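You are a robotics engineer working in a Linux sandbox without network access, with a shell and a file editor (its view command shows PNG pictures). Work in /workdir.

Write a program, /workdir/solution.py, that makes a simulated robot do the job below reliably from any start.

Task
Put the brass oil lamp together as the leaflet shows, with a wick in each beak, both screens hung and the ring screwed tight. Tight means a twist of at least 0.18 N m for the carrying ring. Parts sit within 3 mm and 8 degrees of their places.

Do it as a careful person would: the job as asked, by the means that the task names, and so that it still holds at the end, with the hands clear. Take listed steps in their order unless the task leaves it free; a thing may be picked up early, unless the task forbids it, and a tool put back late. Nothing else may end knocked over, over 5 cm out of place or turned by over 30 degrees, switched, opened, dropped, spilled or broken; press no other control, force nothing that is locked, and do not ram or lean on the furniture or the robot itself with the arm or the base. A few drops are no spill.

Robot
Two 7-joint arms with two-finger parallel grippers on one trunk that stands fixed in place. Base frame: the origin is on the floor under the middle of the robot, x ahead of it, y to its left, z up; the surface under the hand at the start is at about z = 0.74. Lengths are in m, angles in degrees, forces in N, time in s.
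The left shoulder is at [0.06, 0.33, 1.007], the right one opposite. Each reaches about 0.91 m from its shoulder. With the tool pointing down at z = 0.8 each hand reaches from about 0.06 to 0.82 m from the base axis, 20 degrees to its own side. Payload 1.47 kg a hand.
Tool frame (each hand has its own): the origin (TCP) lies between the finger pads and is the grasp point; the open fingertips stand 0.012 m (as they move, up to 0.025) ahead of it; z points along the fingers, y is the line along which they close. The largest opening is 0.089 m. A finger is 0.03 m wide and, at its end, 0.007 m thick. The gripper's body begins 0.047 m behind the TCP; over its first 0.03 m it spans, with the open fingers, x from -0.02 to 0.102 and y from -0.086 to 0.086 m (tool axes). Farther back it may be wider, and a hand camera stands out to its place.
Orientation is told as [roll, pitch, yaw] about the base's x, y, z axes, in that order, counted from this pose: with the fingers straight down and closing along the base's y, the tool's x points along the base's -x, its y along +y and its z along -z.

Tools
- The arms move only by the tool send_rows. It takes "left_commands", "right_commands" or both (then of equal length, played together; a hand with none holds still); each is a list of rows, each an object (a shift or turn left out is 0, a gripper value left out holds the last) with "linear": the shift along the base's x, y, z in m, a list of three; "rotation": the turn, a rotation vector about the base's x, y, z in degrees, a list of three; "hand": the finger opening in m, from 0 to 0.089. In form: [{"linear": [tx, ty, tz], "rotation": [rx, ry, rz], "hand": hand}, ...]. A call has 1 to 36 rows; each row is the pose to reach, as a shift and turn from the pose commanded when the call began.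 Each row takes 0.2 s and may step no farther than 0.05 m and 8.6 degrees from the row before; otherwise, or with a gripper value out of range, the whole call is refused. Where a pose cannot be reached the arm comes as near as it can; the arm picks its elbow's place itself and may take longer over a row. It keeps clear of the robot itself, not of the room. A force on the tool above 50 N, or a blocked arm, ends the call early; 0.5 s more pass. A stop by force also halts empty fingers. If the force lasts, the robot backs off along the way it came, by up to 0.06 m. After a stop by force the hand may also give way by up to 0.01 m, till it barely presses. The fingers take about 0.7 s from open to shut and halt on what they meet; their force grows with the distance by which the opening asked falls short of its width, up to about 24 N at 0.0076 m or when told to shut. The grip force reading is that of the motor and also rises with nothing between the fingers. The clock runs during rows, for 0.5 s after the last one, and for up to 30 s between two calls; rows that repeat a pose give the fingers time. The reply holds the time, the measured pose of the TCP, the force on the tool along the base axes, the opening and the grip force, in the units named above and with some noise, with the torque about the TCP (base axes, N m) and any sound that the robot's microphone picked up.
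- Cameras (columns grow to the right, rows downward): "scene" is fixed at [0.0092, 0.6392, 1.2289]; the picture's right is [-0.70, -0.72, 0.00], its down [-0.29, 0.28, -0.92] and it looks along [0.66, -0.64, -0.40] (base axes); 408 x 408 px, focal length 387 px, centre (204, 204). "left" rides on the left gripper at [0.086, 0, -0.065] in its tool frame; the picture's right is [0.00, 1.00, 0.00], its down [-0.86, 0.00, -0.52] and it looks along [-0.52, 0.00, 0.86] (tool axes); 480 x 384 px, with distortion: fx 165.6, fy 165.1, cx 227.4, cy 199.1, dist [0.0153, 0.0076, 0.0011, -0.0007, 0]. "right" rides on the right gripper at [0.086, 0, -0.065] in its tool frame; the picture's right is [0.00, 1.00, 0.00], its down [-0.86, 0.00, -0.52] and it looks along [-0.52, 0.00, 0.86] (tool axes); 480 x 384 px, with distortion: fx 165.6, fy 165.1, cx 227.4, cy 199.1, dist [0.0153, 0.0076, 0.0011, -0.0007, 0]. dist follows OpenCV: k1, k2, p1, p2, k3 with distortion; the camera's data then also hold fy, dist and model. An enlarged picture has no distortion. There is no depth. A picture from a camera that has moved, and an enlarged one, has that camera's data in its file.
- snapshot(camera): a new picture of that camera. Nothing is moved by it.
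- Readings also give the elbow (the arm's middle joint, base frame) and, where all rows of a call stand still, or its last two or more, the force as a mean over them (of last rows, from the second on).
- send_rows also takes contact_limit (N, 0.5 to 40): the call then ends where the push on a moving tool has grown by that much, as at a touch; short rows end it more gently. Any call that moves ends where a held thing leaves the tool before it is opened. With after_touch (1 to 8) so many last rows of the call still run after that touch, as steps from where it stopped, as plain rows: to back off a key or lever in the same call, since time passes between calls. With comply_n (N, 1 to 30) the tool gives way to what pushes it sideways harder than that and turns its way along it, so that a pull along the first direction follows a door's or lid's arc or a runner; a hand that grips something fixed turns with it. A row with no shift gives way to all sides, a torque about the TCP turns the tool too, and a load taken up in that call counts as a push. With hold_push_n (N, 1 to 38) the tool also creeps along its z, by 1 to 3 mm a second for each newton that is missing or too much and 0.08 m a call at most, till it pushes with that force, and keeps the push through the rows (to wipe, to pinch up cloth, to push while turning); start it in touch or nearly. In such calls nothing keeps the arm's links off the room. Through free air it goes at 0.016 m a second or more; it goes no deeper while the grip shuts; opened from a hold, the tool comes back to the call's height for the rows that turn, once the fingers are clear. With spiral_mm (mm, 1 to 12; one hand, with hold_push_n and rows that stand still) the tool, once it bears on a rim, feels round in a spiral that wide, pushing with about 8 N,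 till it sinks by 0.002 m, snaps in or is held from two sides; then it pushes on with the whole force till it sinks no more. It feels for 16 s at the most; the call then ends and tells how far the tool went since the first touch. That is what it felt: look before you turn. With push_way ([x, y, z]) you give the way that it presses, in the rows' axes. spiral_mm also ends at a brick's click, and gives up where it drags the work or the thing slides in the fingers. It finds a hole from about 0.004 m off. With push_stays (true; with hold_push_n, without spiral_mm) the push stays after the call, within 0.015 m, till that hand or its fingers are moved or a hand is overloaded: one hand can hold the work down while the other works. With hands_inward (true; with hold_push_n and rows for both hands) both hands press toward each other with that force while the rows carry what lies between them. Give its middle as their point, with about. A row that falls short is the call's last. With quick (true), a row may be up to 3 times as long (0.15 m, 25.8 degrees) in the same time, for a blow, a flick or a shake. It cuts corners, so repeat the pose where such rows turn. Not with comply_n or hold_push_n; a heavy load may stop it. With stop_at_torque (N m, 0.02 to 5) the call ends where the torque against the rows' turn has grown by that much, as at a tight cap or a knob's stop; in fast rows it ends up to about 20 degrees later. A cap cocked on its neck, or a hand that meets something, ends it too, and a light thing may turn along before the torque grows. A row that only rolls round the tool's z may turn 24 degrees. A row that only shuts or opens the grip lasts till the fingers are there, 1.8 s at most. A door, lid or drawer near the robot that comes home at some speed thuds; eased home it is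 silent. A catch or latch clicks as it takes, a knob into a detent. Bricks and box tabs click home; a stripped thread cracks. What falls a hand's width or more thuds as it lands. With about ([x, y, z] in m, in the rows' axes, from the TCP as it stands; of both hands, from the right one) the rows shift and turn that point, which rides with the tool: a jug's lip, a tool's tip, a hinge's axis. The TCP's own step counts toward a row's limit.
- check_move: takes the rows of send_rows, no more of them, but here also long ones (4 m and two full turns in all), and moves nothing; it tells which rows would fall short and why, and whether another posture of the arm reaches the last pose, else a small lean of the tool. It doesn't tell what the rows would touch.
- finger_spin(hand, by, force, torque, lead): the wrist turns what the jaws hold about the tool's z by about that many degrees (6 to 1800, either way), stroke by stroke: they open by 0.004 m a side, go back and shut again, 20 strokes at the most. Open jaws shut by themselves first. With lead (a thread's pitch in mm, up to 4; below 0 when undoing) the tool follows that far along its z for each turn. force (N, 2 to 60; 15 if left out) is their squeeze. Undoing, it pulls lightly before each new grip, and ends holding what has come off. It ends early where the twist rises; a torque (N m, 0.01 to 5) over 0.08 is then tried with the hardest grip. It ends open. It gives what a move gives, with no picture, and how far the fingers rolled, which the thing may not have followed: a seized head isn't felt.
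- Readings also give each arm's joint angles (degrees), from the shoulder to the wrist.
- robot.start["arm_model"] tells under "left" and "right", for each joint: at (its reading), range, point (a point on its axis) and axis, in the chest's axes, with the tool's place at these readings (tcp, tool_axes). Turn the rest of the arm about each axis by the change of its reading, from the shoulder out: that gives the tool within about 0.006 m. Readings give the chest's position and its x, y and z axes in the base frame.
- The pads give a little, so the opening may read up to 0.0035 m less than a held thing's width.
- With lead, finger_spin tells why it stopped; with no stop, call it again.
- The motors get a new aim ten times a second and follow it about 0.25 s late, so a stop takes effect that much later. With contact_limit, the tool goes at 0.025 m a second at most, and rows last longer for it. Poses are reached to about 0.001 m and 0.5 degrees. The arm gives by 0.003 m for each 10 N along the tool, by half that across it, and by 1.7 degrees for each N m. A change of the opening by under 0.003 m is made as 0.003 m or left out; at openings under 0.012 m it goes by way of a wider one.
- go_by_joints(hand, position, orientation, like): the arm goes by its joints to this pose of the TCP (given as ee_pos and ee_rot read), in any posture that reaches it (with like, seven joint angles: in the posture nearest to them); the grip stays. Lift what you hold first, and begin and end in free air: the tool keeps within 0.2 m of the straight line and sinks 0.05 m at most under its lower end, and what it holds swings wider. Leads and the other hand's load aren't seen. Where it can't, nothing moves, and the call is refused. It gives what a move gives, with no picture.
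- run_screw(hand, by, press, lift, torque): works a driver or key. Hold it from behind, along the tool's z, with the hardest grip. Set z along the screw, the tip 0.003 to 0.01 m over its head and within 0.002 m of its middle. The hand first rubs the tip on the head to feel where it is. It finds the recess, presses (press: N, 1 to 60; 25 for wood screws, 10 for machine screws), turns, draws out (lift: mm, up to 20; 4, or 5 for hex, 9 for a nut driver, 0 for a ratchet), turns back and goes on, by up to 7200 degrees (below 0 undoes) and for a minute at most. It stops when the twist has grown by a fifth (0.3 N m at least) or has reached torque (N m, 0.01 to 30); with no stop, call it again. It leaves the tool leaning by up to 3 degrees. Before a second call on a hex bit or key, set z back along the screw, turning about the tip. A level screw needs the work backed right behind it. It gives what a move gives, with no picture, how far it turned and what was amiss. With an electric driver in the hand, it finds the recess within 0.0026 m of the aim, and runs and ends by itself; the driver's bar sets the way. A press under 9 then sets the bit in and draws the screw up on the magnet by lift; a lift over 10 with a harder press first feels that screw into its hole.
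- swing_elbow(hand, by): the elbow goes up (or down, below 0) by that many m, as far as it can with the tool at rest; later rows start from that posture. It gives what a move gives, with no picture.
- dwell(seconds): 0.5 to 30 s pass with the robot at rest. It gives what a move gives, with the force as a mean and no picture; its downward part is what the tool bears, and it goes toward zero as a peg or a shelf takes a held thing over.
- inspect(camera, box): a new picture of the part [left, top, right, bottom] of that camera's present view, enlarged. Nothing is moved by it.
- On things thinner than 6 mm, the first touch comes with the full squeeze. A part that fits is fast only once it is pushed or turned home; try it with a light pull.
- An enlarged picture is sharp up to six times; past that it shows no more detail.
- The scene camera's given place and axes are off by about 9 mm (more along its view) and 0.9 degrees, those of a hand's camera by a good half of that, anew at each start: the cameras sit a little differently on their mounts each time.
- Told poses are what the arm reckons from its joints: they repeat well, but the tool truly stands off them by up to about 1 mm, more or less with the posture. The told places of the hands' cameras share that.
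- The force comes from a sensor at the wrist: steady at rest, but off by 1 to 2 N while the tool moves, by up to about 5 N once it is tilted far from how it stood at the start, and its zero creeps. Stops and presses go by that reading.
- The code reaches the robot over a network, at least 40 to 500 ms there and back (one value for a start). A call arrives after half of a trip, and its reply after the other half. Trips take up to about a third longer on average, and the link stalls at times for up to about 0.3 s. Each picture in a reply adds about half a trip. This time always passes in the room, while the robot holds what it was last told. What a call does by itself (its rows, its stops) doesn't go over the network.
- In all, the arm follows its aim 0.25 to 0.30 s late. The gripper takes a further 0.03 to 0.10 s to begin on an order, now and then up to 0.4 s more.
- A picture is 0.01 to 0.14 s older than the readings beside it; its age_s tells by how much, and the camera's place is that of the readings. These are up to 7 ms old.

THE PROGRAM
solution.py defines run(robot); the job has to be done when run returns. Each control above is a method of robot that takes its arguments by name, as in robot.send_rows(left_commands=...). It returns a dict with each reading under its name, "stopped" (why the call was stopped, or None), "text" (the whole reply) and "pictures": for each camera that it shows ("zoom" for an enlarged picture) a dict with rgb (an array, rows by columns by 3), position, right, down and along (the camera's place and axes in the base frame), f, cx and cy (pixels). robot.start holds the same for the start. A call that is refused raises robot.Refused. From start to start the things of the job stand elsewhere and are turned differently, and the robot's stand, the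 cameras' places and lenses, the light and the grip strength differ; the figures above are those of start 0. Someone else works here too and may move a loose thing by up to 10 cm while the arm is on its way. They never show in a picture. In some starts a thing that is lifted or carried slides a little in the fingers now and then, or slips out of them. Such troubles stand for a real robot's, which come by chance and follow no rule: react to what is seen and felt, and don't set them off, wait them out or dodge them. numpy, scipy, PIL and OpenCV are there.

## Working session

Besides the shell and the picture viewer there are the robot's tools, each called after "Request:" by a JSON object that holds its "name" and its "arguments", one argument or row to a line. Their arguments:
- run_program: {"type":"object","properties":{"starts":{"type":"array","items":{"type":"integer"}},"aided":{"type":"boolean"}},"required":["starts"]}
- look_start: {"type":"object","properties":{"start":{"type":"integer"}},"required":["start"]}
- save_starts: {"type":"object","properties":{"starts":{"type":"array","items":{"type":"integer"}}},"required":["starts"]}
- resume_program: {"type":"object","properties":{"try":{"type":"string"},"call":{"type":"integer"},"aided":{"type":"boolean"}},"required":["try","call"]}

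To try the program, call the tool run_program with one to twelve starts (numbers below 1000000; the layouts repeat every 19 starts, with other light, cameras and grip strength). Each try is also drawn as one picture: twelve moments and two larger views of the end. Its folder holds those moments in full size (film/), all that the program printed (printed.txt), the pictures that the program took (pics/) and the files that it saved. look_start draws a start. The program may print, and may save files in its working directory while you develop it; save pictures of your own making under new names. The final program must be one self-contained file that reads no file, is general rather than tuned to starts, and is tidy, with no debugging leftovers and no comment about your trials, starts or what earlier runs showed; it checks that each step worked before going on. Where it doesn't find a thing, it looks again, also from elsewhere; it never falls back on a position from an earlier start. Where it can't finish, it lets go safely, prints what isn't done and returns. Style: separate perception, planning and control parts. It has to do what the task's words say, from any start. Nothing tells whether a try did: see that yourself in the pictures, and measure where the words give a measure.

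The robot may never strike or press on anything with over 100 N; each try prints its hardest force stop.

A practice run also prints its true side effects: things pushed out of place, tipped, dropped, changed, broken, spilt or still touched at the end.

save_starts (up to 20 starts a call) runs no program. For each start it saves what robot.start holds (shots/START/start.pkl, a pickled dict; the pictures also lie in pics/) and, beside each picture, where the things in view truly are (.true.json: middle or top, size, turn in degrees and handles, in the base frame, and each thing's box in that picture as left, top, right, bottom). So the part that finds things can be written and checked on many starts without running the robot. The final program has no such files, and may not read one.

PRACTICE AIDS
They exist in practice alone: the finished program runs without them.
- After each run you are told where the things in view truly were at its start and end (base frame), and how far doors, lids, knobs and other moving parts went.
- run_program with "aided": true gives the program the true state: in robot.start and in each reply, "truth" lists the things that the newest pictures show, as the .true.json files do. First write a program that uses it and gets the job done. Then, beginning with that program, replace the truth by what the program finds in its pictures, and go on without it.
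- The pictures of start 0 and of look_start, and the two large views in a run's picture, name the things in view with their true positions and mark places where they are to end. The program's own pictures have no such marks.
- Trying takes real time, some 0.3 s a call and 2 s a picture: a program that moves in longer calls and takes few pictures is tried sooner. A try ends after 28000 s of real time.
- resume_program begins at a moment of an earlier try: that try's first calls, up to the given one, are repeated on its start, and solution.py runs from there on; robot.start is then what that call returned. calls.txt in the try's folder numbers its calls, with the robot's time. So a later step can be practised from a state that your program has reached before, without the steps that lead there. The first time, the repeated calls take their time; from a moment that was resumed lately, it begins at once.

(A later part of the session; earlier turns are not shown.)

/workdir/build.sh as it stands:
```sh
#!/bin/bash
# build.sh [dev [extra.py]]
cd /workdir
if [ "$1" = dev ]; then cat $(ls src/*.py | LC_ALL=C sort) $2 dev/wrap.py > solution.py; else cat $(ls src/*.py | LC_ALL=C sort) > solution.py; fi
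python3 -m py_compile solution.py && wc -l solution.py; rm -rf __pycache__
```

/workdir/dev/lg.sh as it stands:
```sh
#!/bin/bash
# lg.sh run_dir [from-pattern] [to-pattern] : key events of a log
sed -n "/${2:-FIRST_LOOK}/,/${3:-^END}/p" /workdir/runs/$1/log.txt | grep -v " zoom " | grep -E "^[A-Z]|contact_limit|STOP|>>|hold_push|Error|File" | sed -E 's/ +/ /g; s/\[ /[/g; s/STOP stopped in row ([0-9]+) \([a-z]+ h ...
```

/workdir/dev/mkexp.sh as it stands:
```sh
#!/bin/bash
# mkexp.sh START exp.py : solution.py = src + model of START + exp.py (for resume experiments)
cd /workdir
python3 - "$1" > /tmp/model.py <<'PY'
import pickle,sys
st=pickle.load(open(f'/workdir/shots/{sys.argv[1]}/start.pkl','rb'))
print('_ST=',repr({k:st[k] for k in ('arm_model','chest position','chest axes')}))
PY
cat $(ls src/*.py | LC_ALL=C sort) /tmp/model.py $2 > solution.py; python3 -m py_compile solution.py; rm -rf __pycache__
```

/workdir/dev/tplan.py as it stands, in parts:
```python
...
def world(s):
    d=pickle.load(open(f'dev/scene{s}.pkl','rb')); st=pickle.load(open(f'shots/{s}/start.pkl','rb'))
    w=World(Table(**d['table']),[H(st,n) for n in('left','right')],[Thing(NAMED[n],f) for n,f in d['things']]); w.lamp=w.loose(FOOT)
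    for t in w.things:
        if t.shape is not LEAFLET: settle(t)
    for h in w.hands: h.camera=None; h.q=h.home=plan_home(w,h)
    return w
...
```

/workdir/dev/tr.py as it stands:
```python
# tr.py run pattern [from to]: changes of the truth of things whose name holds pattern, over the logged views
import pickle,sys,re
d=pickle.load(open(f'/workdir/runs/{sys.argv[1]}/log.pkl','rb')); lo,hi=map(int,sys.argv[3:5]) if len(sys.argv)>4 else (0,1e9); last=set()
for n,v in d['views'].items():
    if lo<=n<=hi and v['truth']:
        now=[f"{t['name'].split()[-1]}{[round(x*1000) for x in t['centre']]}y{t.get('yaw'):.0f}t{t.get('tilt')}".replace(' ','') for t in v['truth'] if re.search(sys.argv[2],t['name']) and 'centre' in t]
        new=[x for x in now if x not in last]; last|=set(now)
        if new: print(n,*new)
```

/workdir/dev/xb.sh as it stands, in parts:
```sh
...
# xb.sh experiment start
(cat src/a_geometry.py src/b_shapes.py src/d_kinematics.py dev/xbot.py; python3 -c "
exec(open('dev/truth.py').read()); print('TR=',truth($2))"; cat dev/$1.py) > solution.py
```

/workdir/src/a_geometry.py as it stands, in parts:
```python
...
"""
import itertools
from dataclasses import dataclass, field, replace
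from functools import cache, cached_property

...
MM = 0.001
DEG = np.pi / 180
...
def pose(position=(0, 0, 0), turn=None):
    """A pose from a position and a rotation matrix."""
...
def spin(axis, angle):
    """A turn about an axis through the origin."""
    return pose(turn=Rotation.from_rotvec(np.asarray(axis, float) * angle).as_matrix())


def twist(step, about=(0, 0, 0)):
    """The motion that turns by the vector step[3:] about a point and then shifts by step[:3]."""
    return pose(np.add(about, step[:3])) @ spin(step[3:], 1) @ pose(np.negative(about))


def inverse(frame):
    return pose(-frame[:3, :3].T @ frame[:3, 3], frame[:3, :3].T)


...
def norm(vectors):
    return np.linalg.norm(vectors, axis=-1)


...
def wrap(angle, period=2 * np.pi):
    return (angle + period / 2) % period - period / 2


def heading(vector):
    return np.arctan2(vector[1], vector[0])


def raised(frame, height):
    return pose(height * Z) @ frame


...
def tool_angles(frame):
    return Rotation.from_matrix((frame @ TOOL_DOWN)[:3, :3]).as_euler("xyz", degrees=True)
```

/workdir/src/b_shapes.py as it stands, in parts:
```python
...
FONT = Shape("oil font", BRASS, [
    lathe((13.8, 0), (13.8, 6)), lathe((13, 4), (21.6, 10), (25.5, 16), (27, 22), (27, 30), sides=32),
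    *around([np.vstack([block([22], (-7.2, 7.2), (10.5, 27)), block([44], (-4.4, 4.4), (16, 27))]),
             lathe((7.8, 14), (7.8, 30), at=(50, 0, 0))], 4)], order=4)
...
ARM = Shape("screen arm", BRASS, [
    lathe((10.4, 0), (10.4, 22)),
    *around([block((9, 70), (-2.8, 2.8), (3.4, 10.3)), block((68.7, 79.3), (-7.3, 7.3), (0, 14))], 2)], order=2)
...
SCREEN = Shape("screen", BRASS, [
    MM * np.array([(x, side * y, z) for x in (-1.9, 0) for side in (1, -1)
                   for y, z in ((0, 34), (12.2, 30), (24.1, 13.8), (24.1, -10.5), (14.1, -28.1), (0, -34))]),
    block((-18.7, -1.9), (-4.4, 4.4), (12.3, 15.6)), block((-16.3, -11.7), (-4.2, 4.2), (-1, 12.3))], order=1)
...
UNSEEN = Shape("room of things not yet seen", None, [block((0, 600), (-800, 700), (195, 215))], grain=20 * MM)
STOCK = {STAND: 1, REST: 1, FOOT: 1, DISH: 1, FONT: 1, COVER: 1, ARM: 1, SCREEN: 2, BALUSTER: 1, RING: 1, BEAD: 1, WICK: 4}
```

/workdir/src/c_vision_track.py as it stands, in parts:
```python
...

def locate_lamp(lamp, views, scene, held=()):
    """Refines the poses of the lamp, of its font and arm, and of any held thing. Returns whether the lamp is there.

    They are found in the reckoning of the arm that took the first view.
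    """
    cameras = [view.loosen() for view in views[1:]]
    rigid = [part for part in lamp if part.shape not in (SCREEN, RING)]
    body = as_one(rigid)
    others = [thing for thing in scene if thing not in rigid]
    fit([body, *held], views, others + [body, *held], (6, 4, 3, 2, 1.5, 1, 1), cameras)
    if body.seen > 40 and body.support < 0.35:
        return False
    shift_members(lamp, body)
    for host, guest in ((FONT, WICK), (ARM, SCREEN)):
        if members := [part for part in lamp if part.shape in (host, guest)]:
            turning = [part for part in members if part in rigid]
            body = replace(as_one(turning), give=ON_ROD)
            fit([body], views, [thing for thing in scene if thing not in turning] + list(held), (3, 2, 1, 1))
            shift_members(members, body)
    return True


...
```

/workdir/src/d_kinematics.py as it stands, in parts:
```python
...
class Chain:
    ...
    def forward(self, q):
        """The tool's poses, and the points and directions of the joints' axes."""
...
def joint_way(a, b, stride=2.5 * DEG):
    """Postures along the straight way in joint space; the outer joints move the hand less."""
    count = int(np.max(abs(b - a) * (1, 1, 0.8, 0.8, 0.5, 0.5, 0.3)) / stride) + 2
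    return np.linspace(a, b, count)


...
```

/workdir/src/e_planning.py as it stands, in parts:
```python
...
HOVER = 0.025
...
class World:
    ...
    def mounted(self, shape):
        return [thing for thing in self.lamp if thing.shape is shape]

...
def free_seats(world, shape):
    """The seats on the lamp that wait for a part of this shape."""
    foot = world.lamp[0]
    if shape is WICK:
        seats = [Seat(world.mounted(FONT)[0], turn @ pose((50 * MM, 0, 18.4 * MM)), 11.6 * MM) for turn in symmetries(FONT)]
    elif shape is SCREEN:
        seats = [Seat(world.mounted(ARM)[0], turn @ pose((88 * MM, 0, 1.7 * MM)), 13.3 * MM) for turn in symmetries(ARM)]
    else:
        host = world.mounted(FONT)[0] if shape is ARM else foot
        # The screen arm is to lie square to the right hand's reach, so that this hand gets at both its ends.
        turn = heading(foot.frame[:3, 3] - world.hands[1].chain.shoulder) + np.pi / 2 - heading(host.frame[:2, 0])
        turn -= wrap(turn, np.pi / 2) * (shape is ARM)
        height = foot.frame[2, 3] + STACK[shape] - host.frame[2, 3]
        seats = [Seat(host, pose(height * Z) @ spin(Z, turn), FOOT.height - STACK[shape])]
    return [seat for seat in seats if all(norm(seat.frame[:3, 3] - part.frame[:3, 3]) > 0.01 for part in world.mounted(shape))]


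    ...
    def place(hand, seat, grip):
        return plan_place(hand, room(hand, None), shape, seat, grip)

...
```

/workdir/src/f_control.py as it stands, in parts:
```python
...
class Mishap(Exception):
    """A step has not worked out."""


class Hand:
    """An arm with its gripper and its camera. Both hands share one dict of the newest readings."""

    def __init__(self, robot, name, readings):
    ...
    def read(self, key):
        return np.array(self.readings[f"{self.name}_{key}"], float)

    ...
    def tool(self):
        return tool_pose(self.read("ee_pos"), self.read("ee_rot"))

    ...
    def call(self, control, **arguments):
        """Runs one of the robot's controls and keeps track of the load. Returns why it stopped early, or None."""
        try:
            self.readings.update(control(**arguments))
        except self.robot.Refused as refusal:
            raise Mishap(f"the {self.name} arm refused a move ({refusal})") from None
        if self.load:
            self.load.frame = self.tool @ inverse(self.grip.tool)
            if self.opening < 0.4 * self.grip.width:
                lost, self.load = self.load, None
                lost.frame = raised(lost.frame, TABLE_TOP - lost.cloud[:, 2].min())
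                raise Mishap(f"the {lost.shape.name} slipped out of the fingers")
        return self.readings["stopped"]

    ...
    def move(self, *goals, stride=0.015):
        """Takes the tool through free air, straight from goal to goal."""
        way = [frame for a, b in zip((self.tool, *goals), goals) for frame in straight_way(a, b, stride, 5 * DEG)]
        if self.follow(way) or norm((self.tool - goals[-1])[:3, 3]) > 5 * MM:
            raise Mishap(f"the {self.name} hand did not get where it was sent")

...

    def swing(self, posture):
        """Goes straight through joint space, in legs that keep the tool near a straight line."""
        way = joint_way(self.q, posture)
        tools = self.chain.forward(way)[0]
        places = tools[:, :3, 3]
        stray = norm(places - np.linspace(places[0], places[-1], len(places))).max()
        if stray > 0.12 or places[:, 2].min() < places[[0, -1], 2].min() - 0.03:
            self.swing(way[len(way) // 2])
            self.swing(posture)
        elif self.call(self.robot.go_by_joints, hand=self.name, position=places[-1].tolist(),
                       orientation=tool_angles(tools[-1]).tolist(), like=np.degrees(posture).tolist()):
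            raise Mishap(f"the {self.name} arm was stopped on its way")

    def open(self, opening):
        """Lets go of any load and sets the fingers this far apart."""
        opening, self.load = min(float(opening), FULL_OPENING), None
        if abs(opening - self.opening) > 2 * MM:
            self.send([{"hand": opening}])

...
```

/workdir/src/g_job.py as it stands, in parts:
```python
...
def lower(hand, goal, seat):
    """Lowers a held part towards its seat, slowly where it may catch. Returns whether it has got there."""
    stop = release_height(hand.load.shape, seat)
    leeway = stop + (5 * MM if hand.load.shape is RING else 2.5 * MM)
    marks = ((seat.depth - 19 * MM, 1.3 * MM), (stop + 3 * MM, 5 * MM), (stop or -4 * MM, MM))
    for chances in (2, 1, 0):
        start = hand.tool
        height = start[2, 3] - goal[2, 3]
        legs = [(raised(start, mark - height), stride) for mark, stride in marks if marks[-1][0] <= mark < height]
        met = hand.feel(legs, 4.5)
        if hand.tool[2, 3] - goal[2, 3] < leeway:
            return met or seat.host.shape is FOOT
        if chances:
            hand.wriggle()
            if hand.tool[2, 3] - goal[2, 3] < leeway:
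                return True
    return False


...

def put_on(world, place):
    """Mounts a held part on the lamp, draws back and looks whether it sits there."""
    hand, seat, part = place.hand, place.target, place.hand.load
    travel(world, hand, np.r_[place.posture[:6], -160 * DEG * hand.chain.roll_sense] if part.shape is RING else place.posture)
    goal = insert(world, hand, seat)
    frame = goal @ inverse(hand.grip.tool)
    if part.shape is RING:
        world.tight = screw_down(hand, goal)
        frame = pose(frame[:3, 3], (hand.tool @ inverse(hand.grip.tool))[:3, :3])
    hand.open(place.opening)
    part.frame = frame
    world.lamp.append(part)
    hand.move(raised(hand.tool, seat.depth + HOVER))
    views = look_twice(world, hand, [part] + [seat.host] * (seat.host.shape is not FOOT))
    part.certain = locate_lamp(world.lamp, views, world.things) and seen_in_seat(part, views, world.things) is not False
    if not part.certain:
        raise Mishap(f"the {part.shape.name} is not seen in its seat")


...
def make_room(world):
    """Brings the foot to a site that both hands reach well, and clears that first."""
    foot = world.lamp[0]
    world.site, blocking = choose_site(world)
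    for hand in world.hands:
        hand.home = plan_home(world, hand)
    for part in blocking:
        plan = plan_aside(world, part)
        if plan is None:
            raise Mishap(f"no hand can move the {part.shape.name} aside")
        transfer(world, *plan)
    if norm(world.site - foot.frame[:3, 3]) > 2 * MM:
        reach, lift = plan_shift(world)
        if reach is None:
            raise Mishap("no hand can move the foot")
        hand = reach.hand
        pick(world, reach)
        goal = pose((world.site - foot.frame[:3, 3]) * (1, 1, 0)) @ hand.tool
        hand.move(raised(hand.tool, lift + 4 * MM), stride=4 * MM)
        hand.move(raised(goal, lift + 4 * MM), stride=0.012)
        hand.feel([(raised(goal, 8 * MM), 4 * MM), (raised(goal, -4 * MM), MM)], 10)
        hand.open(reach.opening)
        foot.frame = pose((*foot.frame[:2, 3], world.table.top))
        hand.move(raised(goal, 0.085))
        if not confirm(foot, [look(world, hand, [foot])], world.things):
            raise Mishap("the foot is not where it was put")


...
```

```bash
cd /workdir && python3 - <<'EOF'
import re
def sub(path, old, new):
    s=open(path).read(); assert s.count(old)==1,(path,old,s.count(old)); open(path,'w').write(s.replace(old,new))
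f='src/f_control.py'
sub(f,'''    """A step has not worked out."""
''','''    """A step has not worked out."""


class Refusal(Mishap):
    """The robot has turned a call down, and nothing has moved."""
''')
sub(f,'raise Mishap(f"the {self.name} arm refused','raise Refusal(f"the {self.name} arm refused')
sub(f,'[:3, 3]) > 5 * MM:\n            raise Mishap(f"the {self.name} hand did not','[:3, 3]) > 0.012:\n            raise Mishap(f"the {self.name} hand did not')
s=open(f).read()
a=s.index('    def swing(self'); b=s.index('    def open(self')
s=s[:a]+'''    def swing(self, posture, splits=4):
        """Goes straight through joint space, in legs short enough for the robot to accept them."""
        way = joint_way(self.q, posture)
        tools = self.chain.forward(way)[0]
        places = tools[:, :3, 3]
        stray = norm(places - np.linspace(places[0], places[-1], len(places))).max()
        if stray < 0.12 and places[:, 2].min() > places[[0, -1], 2].min() - 0.03:
            with suppress(Refusal):
                if self.call(self.robot.go_by_joints, hand=self.name, position=places[-1].tolist(),
                             orientation=tool_angles(tools[-1]).tolist(), like=np.degrees(posture).tolist()):
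                    raise Mishap(f"the {self.name} arm was stopped on its way")
                return
        if splits:
            self.swing((way[0] + posture) / 2, splits - 1)
            self.swing(posture, splits - 1)
        else:
            self.move(*tools[1:])

'''+s[b:]
open(f,'w').write(s)
sub('src/a_geometry.py','import itertools\n','import itertools\nfrom contextlib import suppress\n')

g='src/g_job.py'
sub(g,'(stop or -4 * MM, MM))','(stop or -9 * MM, MM))')
sub(g,'(raised(goal, -4 * MM), MM)], 10)','(raised(goal, -8 * MM), MM)], 7)')
sub(g,'''    hand.open(place.opening)
    part.frame = frame
    world.lamp.append(part)
    hand.move(raised(hand.tool, seat.depth + HOVER))
''','''    if part.shape is SCREEN:
        frame = line_up(world, hand, goal)
    hand.open(place.opening)
    part.frame = frame
    world.lamp.append(part)
    balance_arm(world.lamp)
    hand.move(raised(hand.tool, seat.depth + HOVER))
''')
sub(g,'''def put_on(world, place):''','''def line_up(world, hand, goal):
    """Swings the screen arm into line with the beaks by the screen that is held in it. Returns the screen's pose."""
    font, arm = world.mounted(FONT)[0], world.mounted(ARM)[0]
    angle = wrap(heading(font.frame[:2, 0]) - heading(arm.frame[:2, 0]), np.pi / 2)
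    motion = twist(np.r_[0, 0, 0, 0, 0, angle], arm.frame[:3, 3])
    eased = raised(hand.tool, min(goal[2, 3] - hand.tool[2, 3], 4 * MM))
    hand.move(eased, raised(motion @ goal, eased[2, 3] - goal[2, 3]), stride=2 * MM)
    for part in [arm] + world.mounted(SCREEN):
        part.frame = motion @ part.frame
    return motion @ goal @ inverse(hand.grip.tool)


def put_on(world, place):''')
t='src/c_vision_track.py'
sub(t,'''def locate_lamp(''','''def balance_arm(lamp):
    """Lets the screens hang in their sockets' play, and the arm tip on the rod if it carries only one."""
    screens = [part for part in lamp if part.shape is SCREEN]
    for arm in (part for part in lamp if part.shape is ARM and screens):
        level = pose(arm.middle) @ spin(Z, heading(screens[0].middle - arm.middle))
        level = level @ spin(Z, wrap(heading(arm.frame[:2, 0]) - heading(level[:2, 0]), np.pi))
        arm.frame = level @ spin(Y, ARM_TIP * (len(screens) == 1)) @ pose(-ARM.middle)
        for screen, turn in zip(screens, (0, np.pi)):
            screen.frame = arm.frame @ spin(Z, turn) @ SCREEN_SOCKET @ SCREEN_HANG


def locate_lamp(''')
sub(t,'''SLID = ''','''ARM_TIP, SCREEN_HANG = 3 * DEG, twist(np.r_[0, 0, 0, 0, 4.5 * DEG, 0], (-8.7 * MM, 0, 12.3 * MM))
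SLID = ''')
sub('src/b_shapes.py','STOCK = {','WICK_SOCKET, SCREEN_SOCKET = pose((50 * MM, 0, 18.4 * MM)), pose((88 * MM, 0, 1.7 * MM))\nSTOCK = {')
e='src/e_planning.py'
sub(e,'turn @ pose((50 * MM, 0, 18.4 * MM))','turn @ WICK_SOCKET')
sub(e,'turn @ pose((88 * MM, 0, 1.7 * MM))','turn @ SCREEN_SOCKET')
sub(e,'norm(seat.frame[:3, 3] - part.frame[:3, 3]) > 0.01','norm(seat.frame[:3, 3] - part.frame[:3, 3]) > 0.02')
EOF
cat src/c_vision_find.py
```

```text
# ======================================================================================
# Perception: finding the table and the things on it
# ======================================================================================

TABLE_TOP = 0.74


@dataclass
class Table:
    """The table's edges. Walls stand at its back and at its right."""
    front: float
    back: float
    right: float
    left: float
    top: float = TABLE_TOP

    def holds(self, points, margin=0.0):
        x, y = points[..., 0], points[..., 1]
        return (x > self.front + margin) & (x < self.back - margin) & (y > self.right + margin) & (y < self.left - margin)


def level_grid(xs, ys, height=TABLE_TOP):
    return np.stack(np.broadcast_arrays(xs[:, None], ys, height), axis=-1)


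def sample(view, image, points):
    """An image's values where points show, and which points are in the view."""
    pixels, depths = view.project(points.reshape(-1, 3))
    pixels = pixels.reshape(-1, points.shape[-2], 2)
    shown = view.holds(pixels) & (depths.reshape(pixels.shape[:2]) > 0)
    return lookup(image, pixels).reshape(points.shape[:-1] + image.shape[2:]), shown.reshape(points.shape[:-1])


def vote(views, colour, points):
    """How much points look like a material, as the mean over the views that show them."""
    samples = [sample(view, view.colours[colour][0], points) for view in views]
    return sum(values * shown for values, shown in samples) / np.maximum(sum(shown for _, shown in samples), 1)


def learn_table_colour(view):
    """Takes the commonest colour on the table under the camera as that camera's white."""
    eye = view.frame[:3, 3]
    colours, shown = sample(view, view.rgb, level_grid(np.linspace(0.42, 0.62, 40), eye[1] + np.linspace(-0.22, 0.22, 80)))
    colours = colours[shown] + 1.0
    view.camera.table_colour = np.median(colours / colours[:, 1:2], axis=0) * np.median(colours[:, 1])


def find_table(views):
    """The table's edges, where its colour ends in the wide views."""
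    xs, ys = np.arange(0.05, 1.3, 0.004), np.arange(-1.0, 0.9, 0.004)
    samples = [sample(view, view.colours[BOARD][0], level_grid(xs, ys)) for view in views]
    board = cv2.morphologyEx(np.max([values * shown for values, shown in samples], axis=0), cv2.MORPH_CLOSE, np.ones((7, 7)))

    def ends(places, profile, inside):
        off = places[profile < 0.5]
        return off[off < inside].max(initial=places[0]), off[off > inside].min(initial=places[-1])

    front, back = ends(xs, np.percentile(board[:, (ys > -0.15) & (ys < 0.4)], 70, axis=1), 0.55)
    right, left = ends(ys, np.percentile(board[(xs > front + 0.02) & (xs < front + 0.42)], 80, axis=0), 0.0)
    return Table(front, back, right, left)


def find_leaflet(views, table):
    """The leaflet: paper along a leaning face, with bare table before it and beside it."""
    along = np.linspace(-0.2, 0.2, 15)
    face = np.array([(0.5 * z, y, z) for y in along for z in (0.006, 0.015, 0.05)]
                    + [(0.5 * z, y, z) for y in (-0.205, 0.205) for z in np.linspace(0.01, 0.12, 8)])
    bare = np.array([(x, y, 0) for y in along for x in (-0.005, -0.014)]
                    + [(x, y, 0) for y in (-0.22, 0.22) for x in np.linspace(-0.01, 0.03, 6)])
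    best = np.array([table.back - 0.28, table.right + 0.4, 0])
    for spans, count in (((0.14, 0.24, 0.4), 15), ((0.025, 0.05, 0.07), 9), ((0.007, 0.013, 0.018), 7)):
        trials = best + np.array(list(itertools.product(np.linspace(-1, 1, count), repeat=3))) * spans
        turns = Rotation.from_rotvec(np.outer(trials[:, 2], Z)).as_matrix()
        places = np.c_[trials[:, :2], np.full(len(trials), table.top)]
        scores = sum(vote(views, colour, points @ np.swapaxes(turns, 1, 2) + places[:, None]).mean(axis=1)
                     for colour, points in ((PAPER, face), (BOARD, bare)))
        best = trials[np.argmax(scores)]
    return Thing(LEAFLET, pose((*best[:2], table.top)) @ spin(Z, best[2]))


@dataclass
class Patch:
    """A patch of one colour that no known thing explains, in a window of a view."""
    view: View
    corner: np.ndarray
    mask: np.ndarray
    visible: np.ndarray
    centre: np.ndarray
    place: np.ndarray
    area: float


def behind_leaflet(place, scene):
    local = [carry(inverse(thing.frame), place) for thing in scene if thing.shape is LEAFLET]
    return any(x > 0 and abs(y) < 0.215 for x, y, _ in local)


def find_patches(view, colour, scene, table):
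    """The unexplained patches of a colour on the table; their areas are in square metres."""
    known = [thing for thing in scene if thing.shape.colour != WOOD or colour == WOOD]
    margin = 2 * int(1.5 + view.f * MM / (view.frame[2, 3] - table.top)) + 1
    visible = cv2.dilate(view.cover(known), np.ones((margin, margin))) == 0
    steps = np.meshgrid(np.arange(0, view.size[0], 4), np.arange(0, view.size[1], 4))
    over = table.holds(view.meet(np.dstack(steps).reshape(-1, 2), table.top), 0.01 if colour == WOOD else -0.03)
    visible &= over.reshape(steps[0].shape).repeat(4, 0).repeat(4, 1)[:view.size[1], :view.size[0]]
    mask = ((view.colours[colour][0] > 0.5) & visible).astype(np.uint8)
    _, labels, stats, centres = cv2.connectedComponentsWithStats(cv2.morphologyEx(mask, cv2.MORPH_OPEN, np.ones((2, 2))))
    patches = []
    for label, ((left, top, width, height, count), centre) in enumerate(zip(stats, centres)):
        place = view.meet(centre, table.top + 0.012)[0]
        area = count * (view.project(place)[1] / view.f) ** 2
        if label and count > 25 and area > 70 * MM * MM and not behind_leaflet(place, scene):
            pad = max(width, height) // 2 + 6
            corner = np.maximum((left - pad, top - pad), 0)
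            window = np.s_[corner[1]:top + height + pad, corner[0]:left + width + pad]
            patches.append(Patch(view, corner, labels[window] == label, visible[window], centre, place, area))
    return patches


@cache
def resting_poses(shape, fallen):
    """The poses in which a shape may lie on a level top, with its middle over the origin."""
    rests = shape.rests
    if fallen and shape is not PLATE:
        turns = np.arange(0, 360 / shape.order, 45) if shape.order else [0]
        rests = [(tilt, turn) for tilt in range(20, 181, 20) for turn in turns]
    frames = []
    for tilt, turn in rests:
        span = 360 if tilt % 180 else 360 / shape.order if shape.order else 1
        for yaw in np.arange(0, span, 15 if tilt else 7.5):
            frame = spin(Z, yaw * DEG) @ spin(Y, tilt * DEG) @ spin(Z, turn * DEG)
            frames.append(pose(-np.r_[carry(frame, shape.middle)[:2], carry(frame, shape.vertices)[:, 2].min()]) @ frame)
    return frames


def match_patch(patch, shape, frames, table):
    """Puts the shape behind the patch in each of the poses: (overlap, pose) for those that are near it."""
    view, matches, area = patch.view, [], patch.mask.sum()
    for frame in frames:
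        height = table.top + carry(frame, shape.core.mean(axis=0) * (1, 1, 0.6))[2]
        aim = view.meet(patch.centre, height)[0]
        frame = pose((*aim[:2], table.top)) @ frame
        for last in (False, True):
            mask = np.zeros(patch.mask.shape, np.uint8)
            pixels, hulls = view.hulls(shape, frame)
            paint(mask, pixels - patch.corner, {i: hull for i, hull in hulls.items() if i < len(shape.pieces)})
            moments = cv2.moments(mask & patch.visible, True)
            if not 0.55 < moments["m00"] / area < 2.0:
                break
            if last:
                shared = np.count_nonzero(mask & patch.mask)
                matches.append((shared / (moments["m00"] + area - shared), frame))
            else:
                centre = np.array([moments["m10"], moments["m01"]]) / moments["m00"] + patch.corner
                frame = pose(aim - view.meet(centre, height)[0]) @ frame
    return [match for match in matches if match[0] > 0.45]


def fill(views, shape, frames):
    """How much of a shape's inside has its colour in the views, for each pose."""
    points = shape.core @ np.swapaxes(frames[:, :3, :3], 1, 2) + frames[:, None, :3, 3]
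    return vote(views, shape.colour, points).mean(axis=1)


def guesses(shape, views, scene, table, fallen=False):
    """Poses of a shape that would explain patches in the views, the likeliest first, and their scores."""
    frames, matches, overlaps = resting_poses(shape, fallen), [], []
    outlines = [ConvexHull(carry(frame, shape.vertices)[:, axes]).volume
                for frame in frames[::len(frames) // 8 + 1] for axes in ((0, 1), (1, 2))]
    for view in views:
        for patch in find_patches(view, shape.colour, scene, table):
            if not 0.3 * min(outlines) < patch.area < 2.2 * max(outlines):
                continue
            for overlap, frame in match_patch(patch, shape, frames, table):
                ray = view.frame[:3, 3] - frame[:3, 3]
                lifts = (0, 0.01) if frame[2, 2] < 0.99 else (0,)
                matches += [pose(ray * lift / ray[2]) @ frame for lift in lifts]
                overlaps += [overlap] * len(lifts)
    if not matches:
        return np.empty((0, 4, 4)), np.empty(0)
    matches = np.array(matches)
    scores = np.array(overlaps) * fill(views, shape, matches) ** 2
    order = np.argsort(-scores)
    return matches[order], scores[order]


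def lying(shape, frame):
    """A thing on the table; an upright one is kept upright and on it."""
    return Thing(shape, frame, UPRIGHT if frame[2, 2] > 0.9999 else np.array([0.01] * 3 + [0.4] * 3))


def merit(thing, views):
    return thing.support * fill(views, thing.shape, thing.frame[None])[0] * min(thing.seen / 30, 1)


def find_shape(shape, count, views, scene, table, fallen=False):
    """Up to `count` things of a shape that the scene doesn't hold yet, the best matches first."""
    outline = PLATE if shape is SCREEN else shape
    frames, matches = guesses(outline, views, scene, table, fallen)[0], []
    for _ in range(count + 5):
        if len(frames) == 0 or sum(score > 0.65 for score, _ in matches) >= count:
            break
        middles = frames[:, :3, :3] @ outline.middle + frames[:, :3, 3]
        near = norm((middles - middles[0])[:, :2]) < 0.012
        rivals, trials = frames[near], []
        while len(rivals) and len(trials) < 4:
            trials.append(lying(outline, rivals[0]))
            rivals = rivals[norm(turn_between(rivals[0], rivals)) > 30 * DEG]
        shown = [view for view in views if view.may_show(trials[0])]
        for trial in trials:
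            fit([trial], shown, scene + [match for _, match in matches if norm(match.middle - trial.middle) > outline.radius],
                (7, 5, 4, 3, 2, 1.5, 1))
        best = max(trials, key=lambda trial: merit(trial, shown))
        if merit(best, shown) > 0.4:
            matches.append((merit(best, shown), best))
            near |= norm((middles - best.middle)[:, :2]) < 0.6 * outline.radius
        frames = frames[~near]
    found = []
    for _, best in sorted(matches, key=lambda match: -match[0]):
        if len(found) < count and not any(overlap(best, other) for other in scene + found):
            found.append(hooked(best, [view for view in views if view.may_show(best)], scene + found) if shape is SCREEN else best)
    return found


def overlap(thing, other):
    """Whether two things would share much of their room."""
    if norm(thing.middle - other.middle) > thing.shape.radius + other.shape.radius or other.shape.colour != thing.shape.colour:
        return False
    return np.mean(cKDTree(other.cloud[:, :3]).query(thing.cloud[:, :3])[0] < 3 * MM) > 0.4


def rosette_match(view, frame):
    """How well the face of a screen in this pose shows the engraved rosette (a correlation, up to 1)."""
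    y, z = np.meshgrid(*[np.arange(-18, 18.1, 0.5)] * 2)
    radius = np.hypot(y, z)
    petals = norm(np.dstack([y, z])[:, :, None] - circle(9.2, 8))
    engraved = (radius < 3) | (abs(radius - 15.5) < 0.5) | (abs(petals - 2.9) < 0.4).any(axis=2)
    colours, shown = sample(view, view.rgb, carry(frame, MM * np.dstack([0 * y, y, z - 2.5])))
    if shown.mean() < 0.95:
        return 0.0
    fine = [cv2.GaussianBlur(image, (0, 0), 1.2) - cv2.GaussianBlur(image, (0, 0), 7)
            for image in (np.log(colours.sum(axis=2) + 30.0).astype(np.float32), -engraved.astype(np.float32))]
    return cv2.matchTemplate(fine[0], fine[1][2:-2, 2:-2], cv2.TM_CCOEFF_NORMED).max()


def hook_match(view, frame):
    """How much detail a view shows along the edges of the hook of a screen in this pose."""
    edges = np.vstack([np.linspace(a, b, 6)[1:] for piece in SCREEN.pieces[1:] for a, b in itertools.combinations(piece, 2)
                       if np.count_nonzero(a - b) == 1 and min(a[0], b[0]) < -3 * MM])
    values, shown = sample(view, view.detail, carry(frame, edges))
    return np.mean((values - np.median(sample(view, view.detail, carry(frame, PLATE.core))[0])) * shown)


def hooked(plate, views, scene):
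    """The screen with this plate, turned so that its rosette and its hook lie where the views show them."""
    trials = [lying(SCREEN, plate.frame @ twist(np.r_[0, 0, 0, np.pi * axis], PLATE.middle)) for axis in (0 * X, X, Y, Z)]
    scores = []
    for trial in trials:
        fit([trial], views, scene, (2, 1.5, 1))
        facing = [unit(view.frame[:3, 3] - trial.middle) @ trial.frame[:3, 0] for view in views]
        rosette = max([rosette_match(view, trial.frame) for view, f in zip(views, facing) if f > 0.3], default=0)
        hook = sorted(hook_match(view, trial.frame) for view, f in zip(views, facing) if f < -0.2)[-3:]
        sunk = carry(trial.frame, SCREEN.vertices)[:, 2].min() < TABLE_TOP - 4 * MM
        scores.append(trial.support + 2 * ramp(rosette, 0.4, 0.9) + 3 * sum(hook) / max(len(hook), 1) - sunk)
    return trials[np.argmax(scores)]


def calibrate(views, scene, table):
    """Finds how the cameras truly sit on the hands, from the large things that several views show."""
    things = []
    for shape in (FOOT, DISH, FONT, STAND, REST, COVER, ARM):
        frames, scores = guesses(shape, views, scene + things, table)
        if len(frames) and scores[0] > 0.25:
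            things.append(lying(shape, frames[0]))
    cameras = list(dict.fromkeys(view.camera for view in views))
    fit(things, views, scene + things, (20, 16, 12, 9, 6, 4, 3, 2, 1.5), cameras)


def find_things(wanted, views, scene, table):
    """As many of the wanted shapes as the views show, beside the things of the scene."""
    found = []
    for fallen in (False, False, True):
        for shape in STOCK:
            count = wanted.count(shape) - sum(thing.shape is shape for thing in found)
            if count and not (fallen and (shape.colour == WOOD or shape in (FOOT, SCREEN))):
                found += find_shape(shape, count, views, scene + found, table, fallen)
    return found
```

```bash
cd /workdir && cat > dev/ed.py <<'EOF'
def sub(path, old, new):
    path='/workdir/src/'+[f for f in __import__('os').listdir('/workdir/src') if f.startswith(path)][0] if '/' not in path else path
    s=open(path).read(); assert s.count(old)==1,(path,old,s.count(old)); open(path,'w').write(s.replace(old,new))
def between(path, a, b, new):
    path='/workdir/src/'+[f for f in __import__('os').listdir('/workdir/src') if f.startswith(path)][0] if '/' not in path else path
    s=open(path).read(); assert s.count(a)==1,(a,s.count(a)); i=s.index(a); j=s.index(b,i+1) if b else len(s); open(path,'w').write(s[:i]+new+s[j:])
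EOF
python3 - <<'EOF'
exec(open('/workdir/dev/ed.py').read())
sub('g_',' by the screen that is held in it. Returns the screen\'s pose."""',' by the screen that the hand holds in its socket."""')
sub('g_','hand.move(eased, raised(motion @ goal, eased[2, 3] - goal[2, 3]), stride=2 * MM)','hand.move(eased, motion @ eased, stride=2 * MM)')
sub('g_','    return motion @ goal @ inverse(hand.grip.tool)\n','')
sub('g_','frame = line_up(world, hand, goal)','line_up(world, hand, goal)')
EOF
./build.sh dev
```

```text
2314 solution.py
```

Request:
{"name": "run_program", "arguments": {
  "starts": [4,5,7,9],
  "aided": true
}}

```text
start 4: the program ran to its end; ended at 870 s after 548 calls; force stops 0; side effects: none; picture: runs/021_start4/film.png
truly, at the start (base frame, m): lamp foot middle [0.598, -0.041, 0.844], turned -8.0 degrees; lamp baluster middle [0.628, 0.317, 0.759], turned -166.0 degrees; drip dish middle [0.53, 0.141, 0.75], turned -109.0 degrees; brass bead middle [0.703, 0.319, 0.75], turned 139.0 degrees; oil font middle [0.477, 0.369, 0.755], turned 53.0 degrees; wick holder middle [0.535, -0.207, 0.747], turned 101.0 degrees; wick holder middle [0.427, 0.017, 0.757], turned -37.0 degrees; wick holder middle [0.562, -0.255, 0.757], turned 162.0 degrees; wick holder middle [0.57, -0.314, 0.757], turned 168.0 degrees; domed cover middle [0.762, 0.155, 0.753], turned -156.0 degrees; screen arm middle [0.501, -0.499, 0.751], turned -107.0 degrees; lamp screen middle [0.653, -0.179, 0.76], turned 97.0 degrees; lamp screen middle [0.512, -0.173, 0.746], turned 93.0 degrees; carrying ring middle [0.588, -0.39, 0.748], turned -163.0 degrees; screen rest middle [0.637, -0.251, 0.772], turned -97.0 degrees; wick stand middle [0.422, -0.3,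 0.753], turned -90.0 degrees
truly, at the end (base frame, m): lamp foot middle [0.414, -0.09, 0.844], turned -16.0 degrees; lamp baluster middle [0.414, -0.09, 0.799], turned 131.0 degrees; drip dish middle [0.413, -0.09, 0.828], turned -150.0 degrees; brass bead middle [0.413, -0.09, 0.848], turned 108.0 degrees; oil font middle [0.413, -0.09, 0.873], turned -58.0 degrees; wick holder middle [0.44, -0.131, 0.893], turned 122.0 degrees; wick holder middle [0.387, -0.047, 0.893], turned 13.0 degrees; wick holder middle [0.456, -0.063, 0.893], turned 178.0 degrees; wick holder middle [0.371, -0.116, 0.893], turned -173.0 degrees; domed cover middle [0.414, -0.09, 0.901], turned -125.0 degrees; screen arm middle [0.414, -0.09, 0.925], turned 122.0 degrees; lamp screen middle [0.372, -0.024, 0.913], turned 122.0 degrees; lamp screen middle [0.508, -0.124, 0.748], turned 28.0 degrees; carrying ring middle [0.588, -0.39, 0.748], turned -163.0 degrees; wick stand middle [0.422, -0.3, 0.753], turned -90.0 degrees
Trying again: the oil font slipped out of the fingers.
Trying again: the screen slipped out of the fingers.
Trying again: the cover slipped out of the fingers.
Trying again: no hand can get the screen to its seat.
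Trying again: no hand can get the screen to its seat.
Trying again: no hand can get the screen to its seat.
Trying again: no hand can get the screen to its seat.
Trying again: no hand can get the screen to its seat.
Trying again: no hand can get the screen to its seat.
Giving up: no hand can get the screen to its seat.
Not done: screen not mounted, carrying ring not mounted, ring not tight.

start 5: the program ran to its end; ended at 938 s after 491 calls; force stops 0; side effects: none; picture: runs/021_start5/film.png
truly, at the start (base frame, m): lamp foot middle [0.502, 0.061, 0.844], turned -177.0 degrees; lamp baluster middle [0.389, 0.017, 0.759], turned 150.0 degrees; drip dish middle [0.347, 0.248, 0.75], turned 25.0 degrees; brass bead middle [0.227, 0.198, 0.75], turned 157.0 degrees; oil font middle [0.339, 0.436, 0.755], turned -112.0 degrees; wick holder middle [0.41, -0.169, 0.757], turned -102.0 degrees; wick holder middle [0.21, 0.111, 0.757], turned 107.0 degrees; wick holder middle [0.339, -0.063, 0.757], turned 28.0 degrees; domed cover middle [0.626, 0.225, 0.753], turned 94.0 degrees; screen arm middle [0.371, -0.224, 0.751], turned -90.0 degrees; lamp screen middle [0.461, -0.295, 0.746], turned 93.0 degrees; lamp screen middle [0.42, -0.392, 0.746], turned -67.0 degrees; carrying ring middle [0.35, -0.348, 0.748], turned -179.0 degrees; screen rest middle [0.487, -0.15, 0.772], turned -90.0 degrees; wick stand middle [0.272, -0.2, 0.753], turned -90.0 degrees; leaflet middle [0.727, -0.194, 0.873], turned -90.0 degrees
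truly, at the end (base frame, m): lamp foot middle [0.489, 0.011, 0.844], turned 179.0 degrees; lamp baluster middle [0.489, 0.011, 0.799], turned -107.0 degrees; drip dish middle [0.489, 0.01, 0.828], turned 165.0 degrees; brass bead middle [0.489, 0.011, 0.848], turned -1.0 degrees; oil font middle [0.489, 0.011, 0.873], turned -141.0 degrees; wick holder middle [0.52, -0.028, 0.893], turned -97.0 degrees; wick holder middle [0.45, -0.021, 0.893], turned 64.0 degrees; wick holder middle [0.457, 0.049, 0.893], turned 56.0 degrees; wick holder middle [0.527, 0.042, 0.893], turned -156.0 degrees; domed cover middle [0.489, 0.011, 0.901], turned 72.0 degrees; screen arm middle [0.489, 0.011, 0.925], turned -51.0 degrees; lamp screen middle [0.44, 0.072, 0.916], turned 129.0 degrees; lamp screen middle [0.538, -0.049, 0.916], turned -51.0 degrees; carrying ring middle [0.489, 0.011, 0.965], turned -28.0 degrees; wick stand middle [0.272, -0.2, 0.753], turned -90.0 degrees
Trying again: the bead slipped out of the fingers.
Trying again: the oil font slipped out of the fingers.
The lamp is put together.

start 7: the program ran to its end; ended at 815 s after 417 calls; force stops 0; side effects: none; picture: runs/021_start7/film.png
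truly, at the start (base frame, m): lamp foot middle [0.657, 0.02, 0.844], turned -83.0 degrees; lamp baluster middle [0.441, 0.202, 0.759], turned 80.0 degrees; drip dish middle [0.62, 0.214, 0.75], turned -86.0 degrees; brass bead middle [0.403, 0.044, 0.75], turned 55.0 degrees; oil font middle [0.467, 0.372, 0.755], turned -74.0 degrees; wick holder middle [0.371, -0.255, 0.757], turned 144.0 degrees; wick holder middle [0.66, -0.416, 0.757], turned -177.0 degrees; wick holder middle [0.544, -0.418, 0.757], turned 76.0 degrees; wick holder middle [0.357, -0.349, 0.757], turned 37.0 degrees; domed cover middle [0.768, 0.344, 0.753], turned 62.0 degrees; screen arm middle [0.605, -0.323, 0.751], turned -7.0 degrees; lamp screen middle [0.535, -0.156, 0.746], turned 40.0 degrees; lamp screen middle [0.383, -0.095, 0.746], turned 0.0 degrees; carrying ring middle [0.598, -0.4, 0.748], turned -15.0 degrees; wick stand middle [0.422, -0.25, 0.753], turned -90.0 degrees; screen rest middle [0.637, -0.2, 0.772], turned -90.0 degrees
truly, at the end (base frame, m): lamp foot middle [0.5, 0.011, 0.844], turned -89.0 degrees; lamp baluster middle [0.5, 0.011, 0.799], turned -9.0 degrees; drip dish middle [0.501, 0.01, 0.828], turned 9.0 degrees; brass bead middle [0.5, 0.01, 0.848], turned 46.0 degrees; oil font middle [0.5, 0.011, 0.873], turned -51.0 degrees; wick holder middle [0.469, 0.05, 0.893], turned 104.0 degrees; wick holder middle [0.539, 0.043, 0.893], turned -133.0 degrees; wick holder middle [0.461, -0.02, 0.893], turned 122.0 degrees; wick holder middle [0.531, -0.028, 0.893], turned 7.0 degrees; domed cover middle [0.5, 0.01, 0.901], turned 15.0 degrees; screen arm middle [0.5, 0.011, 0.925], turned -51.0 degrees; lamp screen middle [0.549, -0.05, 0.916], turned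 -51.0 degrees; lamp screen middle [0.451, 0.071, 0.916], turned 129.0 degrees; carrying ring middle [0.5, 0.01, 0.965], turned -103.0 degrees; wick stand middle [0.422, -0.25, 0.753], turned -90.0 degrees
The lamp is put together.

start 9: the program ran to its end; ended at 993 s after 517 calls; force stops 0; side effects: none; picture: runs/021_start9/film.png
truly, at the start (base frame, m): lamp foot middle [0.451, -0.079, 0.844], turned -31.0 degrees; lamp baluster middle [0.351, 0.138, 0.759], turned 35.0 degrees; drip dish middle [0.748, -0.094, 0.75], turned -134.0 degrees; brass bead middle [0.371, 0.035, 0.75], turned -91.0 degrees; oil font middle [0.546, 0.298, 0.755], turned -90.0 degrees; wick holder middle [0.407, -0.258, 0.757], turned -74.0 degrees; wick holder middle [0.382, -0.211, 0.757], turned 137.0 degrees; wick holder middle [0.618, -0.192, 0.757], turned -86.0 degrees; wick holder middle [0.523, -0.424, 0.757], turned -51.0 degrees; domed cover middle [0.597, 0.011, 0.753], turned -111.0 degrees; screen arm middle [0.523, -0.29, 0.751], turned 93.0 degrees; lamp screen middle [0.651, -0.248, 0.759], turned 171.0 degrees; lamp screen middle [0.462, -0.56, 0.746], turned 102.0 degrees; carrying ring middle [0.563, -0.52, 0.748], turned 106.0 degrees; wick stand middle [0.372, -0.4, 0.753], turned -90.0 degrees; screen rest middle [0.6, -0.295, 0.772], turned -99.0 degrees
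truly, at the end (base frame, m): lamp foot middle [0.45, -0.08, 0.844], turned -31.0 degrees; lamp baluster middle [0.45, -0.079, 0.799], turned -19.0 degrees; drip dish middle [0.45, -0.079, 0.828], turned -49.0 degrees; brass bead middle [0.45, -0.079, 0.848], turned 147.0 degrees; oil font middle [0.45, -0.08, 0.873], turned -58.0 degrees; wick holder middle [0.476, -0.122, 0.893], turned -61.0 degrees; wick holder middle [0.423, -0.038, 0.893], turned 157.0 degrees; wick holder middle [0.492, -0.054, 0.893], turned -4.0 degrees; wick holder middle [0.407, -0.106, 0.893], turned -9.0 degrees; domed cover middle [0.45, -0.08, 0.901], turned -101.0 degrees; screen arm middle [0.45, -0.079, 0.925], turned 122.0 degrees; lamp screen middle [0.323, 0.115, 0.749], turned -37.0 degrees; lamp screen middle [0.491, -0.145, 0.916], turned -58.0 degrees; carrying ring middle [0.45, -0.08, 0.965], turned -31.0 degrees; wick stand middle [0.372, -0.4, 0.753], turned -90.0 degrees
Trying again: the screen does not go into its seat.
Trying again: the carrying ring slipped out of the fingers.
The lamp is put together.
```

```bash
cd /workdir && dev/lg.sh 021_start9 "MOUNT_NEXT screen$" "SCREW_DOWN" | cut -c1-170; python3 dev/tr.py 021_start9 "lamp screen" 280 600
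```

```text
MOUNT_NEXT screen
PICK <right grip [4] cost 0.1 at [463 -562.5 769.2] z[-0.1 0.3 -0.9]> 
CONFIRM screen True d[-0.4 -0.8 0 ] r[0 0 1.1]
 269 t512 r n=11 c4 P[462.4 -563.1 807.9] F[0.5 0.3 0.3] T[-5 7 4] g63.6 
CONFIRM screen True d[0.2 -0.8 0 ] r[0 0 0.2]
 271 t516 r n=12 c4 P[463.1 -564.1 769 ] F[0.9 0.2 0.1] T[-3 13 7] g63.6 
PUT_ON <right grip [] cost 0.2 at [501.3 -162.5 926.7] z[-0.4 0.7 -0.6]> 
LOCATE#52 screen d[-0.2 -0.3 1.8] r[0 0.1 0 ] s0.98/114 | foot [-0.4 0.1] | font 0.3 | arm -0.1 
LOCATE#53 screen d[-0.4 0 0.2] r[0 0.1 0 ] s0.99/110 | foot [0.2 0 ] | font 0.1 | arm 0.1 
 281 t537 r n=32 c4.5 P[502.7 -162.5 924.8] F[0.2 -0.1 1.5] T[3 5 6] g48.0 TOUCH 31
LAMP#54 | foot [0 0] | font 0.0 | arm 0.1 
SEATED screen True d[0.4 -0.2 0.1] r[-0.8 0.2 0.2] s1.00/107
MOUNT_NEXT screen
PICK <right grip [52] cost 1.2 at [651 -237.8 785.9] z[-0.1 -0.2 -1 ]> 
CONFIRM screen True d[0 -0.2 0 ] r[0 0 0.8]
 291 t555 r n=11 c4 P[651 -238.4 824.8] F[1 0.4 0.4] T[-6 14 -1] g24.0 
CONFIRM screen True d[0.5 0.2 0 ] r[0 0 -1.3]
 293 t558 r n=12 c4 P[651.8 -238 785 ] F[0.5 0.4 0 ] T[-6 8 1] g24.0 
PASS_OVER right 
 302 t579 l n=14 c4 P[599.1 34.7 833.5] F[-0.3 -0.3 -0.5] T[-11 -2 -3] g64.0 
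PUT_ON <left grip [] cost 0.4 at [396 6.8 935.6] z[0.2 -0.2 -1 ]> 
SLID screen d[-4.9 0.1 6.1] r[1.1 -3.4 -0.9] sup 0.91/112
LOCATE#57 screen d[-4.8 0.1 6.2] r[1.1 -3.3 -0.9] s0.90/112 | foot [0.8 -1.5] | font -0.2 | arm -0.1 
LOCATE#58 screen d[-0.2 0.2 -0.3] r[0 0.1 0 ] s0.88/102 | foot [-0.3 -0.3] | font -0.1 | arm -0.1 
 317 t608 l n=32 c4.5 P[399.2 3.5 934 ] F[1 -1.6 3 ] T[-2 -2 1] g48.0 
LOCATE#59 screen d[-0.2 0.3 0 ] r[0 0.4 0 ] s0.84/112 | foot [-0.2 0 ] | font 0.1 | arm 0.5 
LOCATE#60 screen d[0.1 -0.1 0.2] r[0 0.3 0 ] s0.85/101 | foot [0.4 0.2] | font -0.0 | arm 0.0 
 325 t624 l n=32 c4.5 P[398.8 3.2 934.9] F[1.7 -2.8 2.4] T[-8 -7 -1] g48.0 
LOCATE#61 screen d[0.2 -0.2 -0.5] r[0 0.3 0 ] s0.88/113 | foot [-0.1 -0.1] | font 0.1 | arm 0.0 
LOCATE#62 screen d[0.2 0.3 0.2] s0.88/98 | foot [0 -0.1] | font -0.0 | arm 0.0 
 333 t638 l n=32 c4.5 P[398.7 2.6 934.5] F[1.7 -2.4 2.5] T[-5 -3 1] g48.0 
MISHAP in put_on the screen does not go into its seat
MISHAP in mount_next the screen does not go into its seat
UNLOAD left 
PUT_DOWN <left grip [] cost 0.4 at [424 113.7 774.4] z[-0.6 0.3 -0.7]> 
 337 t652 l n=23 c3 P[424.7 113 773 ] F[0.1 -0.3 -0.2] T[10 11 1] g48.0 TOUCH 23
CONFIRM screen True d[1 -1 0] r[0 0 0.1]
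TAKE_STOCK 
STOCK missing []
MOUNT_NEXT screen
PICK <right grip [4] cost 0.2 at [417.2 116 769.2] z[-0.3 0.1 -1 ]> 
CONFIRM screen True d[0.5 1.1 0 ]
 373 t703 r n=11 c4 P[417.4 117.6 807.7] F[0.4 -0.1 -0.1] T[0 6 2] g63.6 
CONFIRM screen True d[1.1 -0.5 0 ] r[0 0 -0.2]
 375 t707 r n=13 c4 P[418.9 116.1 769.1] F[0.5 0.1 -0.3] T[-2 8 2] g63.6 
PUT_ON <right grip [] cost 0.2 at [398.5 1.8 931.6] z[0.4 -0.6 -0.7]> 
LOCATE#69 screen d[3.2 0 3.3] r[0 -0.2 0 ] s0.29/55 | foot [-0.3 0.6] | font 0.2 | arm 0.3 
SLID screen d[-8.5 0 10.8] r[-0.5 2.8 -0.3] sup 0.68/66
LOCATE#70 screen d[-8.1 0 10.5] r[-0.5 2.8 -0.3] s0.67/67 | foot [0.1 -0.1] | font 0.1 | arm -0.0 
 386 t725 r n=33 c4.5 P[394.7 6.9 946.7] F[0.1 0.2 1.4] T[-7 -2 -2] g48.0 TOUCH 17
 >> heard: thud
LAMP#71 | foot [0 0] | font 0.0 | arm 0.3 
SEATED screen False d[0 0 0.1] r[0.1 0 -0.1] s0.00/77
MOUNT_NEXT carrying ring
PICK <right grip [6] cost 0.4 at [564.3 -518.4 768.6] z[-0.2 0 -1 ]> 
CONFIRM carrying ring True d[0.7 -0.3 0 ] r[0 0 -0.3]
 396 t741 r n=11 c4 P[565.5 -518.2 807.2] F[0.5 -0.1 -0.4] T[2 7 0] g57.2 
CONFIRM carrying ring True d[0.3 0.1 0 ]
 398 t745 r n=12 c4 P[565.1 -518.6 768.7] F[0.6 0.2 -0.5] T[-4 9 2] g57.2 
PASS_OVER right 
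 402 t754 r joints dq [-2.1 -3.9 -4.2 -2.5 -2.9 8 7.2] P[523.4 121.5 883.1] F[-0.8 -1.5 -4.3] T[50 13 -7] g0.0 STOP stopped (right hand): the held thing left the tool; th
 >> heard: thud
MISHAP in pass_over the carrying ring slipped out of the fingers
MISHAP in mount_next the carrying ring slipped out of the fingers
TAKE_STOCK 
SEATED carrying ring False d[0 0.1 0.1] r[0.4 -0.1 0.2] s0.06/68
STOCK missing [] ring[431.6 134.1 747.7]t100
MOUNT_NEXT carrying ring
PICK <left grip [3] cost 0.0 at [432.8 133.7 765.3] z[0 0 -1]> 
CONFIRM carrying ring True d[0.5 -0.2 0 ] r[0 0 -0.2]
 437 t813 l n=11 c4 P[433.4 133.1 803.6] F[-0.1 -0.6 -1 ] T[9 2 -1] g56.8 
CONFIRM carrying ring True d[0 0 0]
 439 t817 l n=12 c4 P[433.7 133.8 765.9] F[0 -1.2 -0.5] T[17 2 -1] g56.8 
PASS_OVER left 
 450 t841 r n=14 c4 P[462.4 110.6 849.4] F[-0.5 -0.5 0.6] T[0 9 4] g22.0 
PUT_ON <right grip [] cost 0.0 at [450.3 -79.4 1002.6] z[0 0 -1]> 
LOCATE#77 ring d[0.9 0.4 0.1] r[0 -0.1 0 ] s0.92/142 | foot [-1.2 0.6] | font -0.5 | arm -1.1 
LOCATE#78 ring d[-0.2 0.3 -0.9] r[0 -0.1 0 ] s0.70/172 | foot [0.1 0.1] | font 0.3 | arm -0.1 
 465 t866 r n=32 c4.5 P[450.3 -79.5 1012 ] F[0 -0.3 -0.8] T[4 0 -1] g6.8 TOUCH 9
 466 t884 r n=2 hold_push_n=5 spiral_mm=2.5 push_way=[0, 0, -1] P[448.3 -80.9 1004.8] F[3.7 3.8 4.3] T[8 9 -2] g6.8 
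SCREW_DOWN right 
285 screen[651,-248,759]y171t75 screen[492,-145,913]y-58t7
290 screen[491,-146,913]y-58t7
299 screen[603,13,848]y90t68
311 screen[406,-8,952]y122t5
312 screen[406,-8,951]y122t5
314 screen[408,-12,943]y121t2
319 screen[408,-13,957]y120t1
322 screen[408,-13,943]y121t2
327 screen[408,-13,957]y121t2
330 screen[408,-13,944]y121t2
340 screen[415,118,746]y150t67 screen[492,-145,913]y-57t7
380 screen[409,-15,951]y122t10
381 screen[409,-14,951]y122t10
383 screen[405,-10,936]y122t10
390 screen[323,115,749]y-37t90
514 screen[491,-145,916]y-58t5
```

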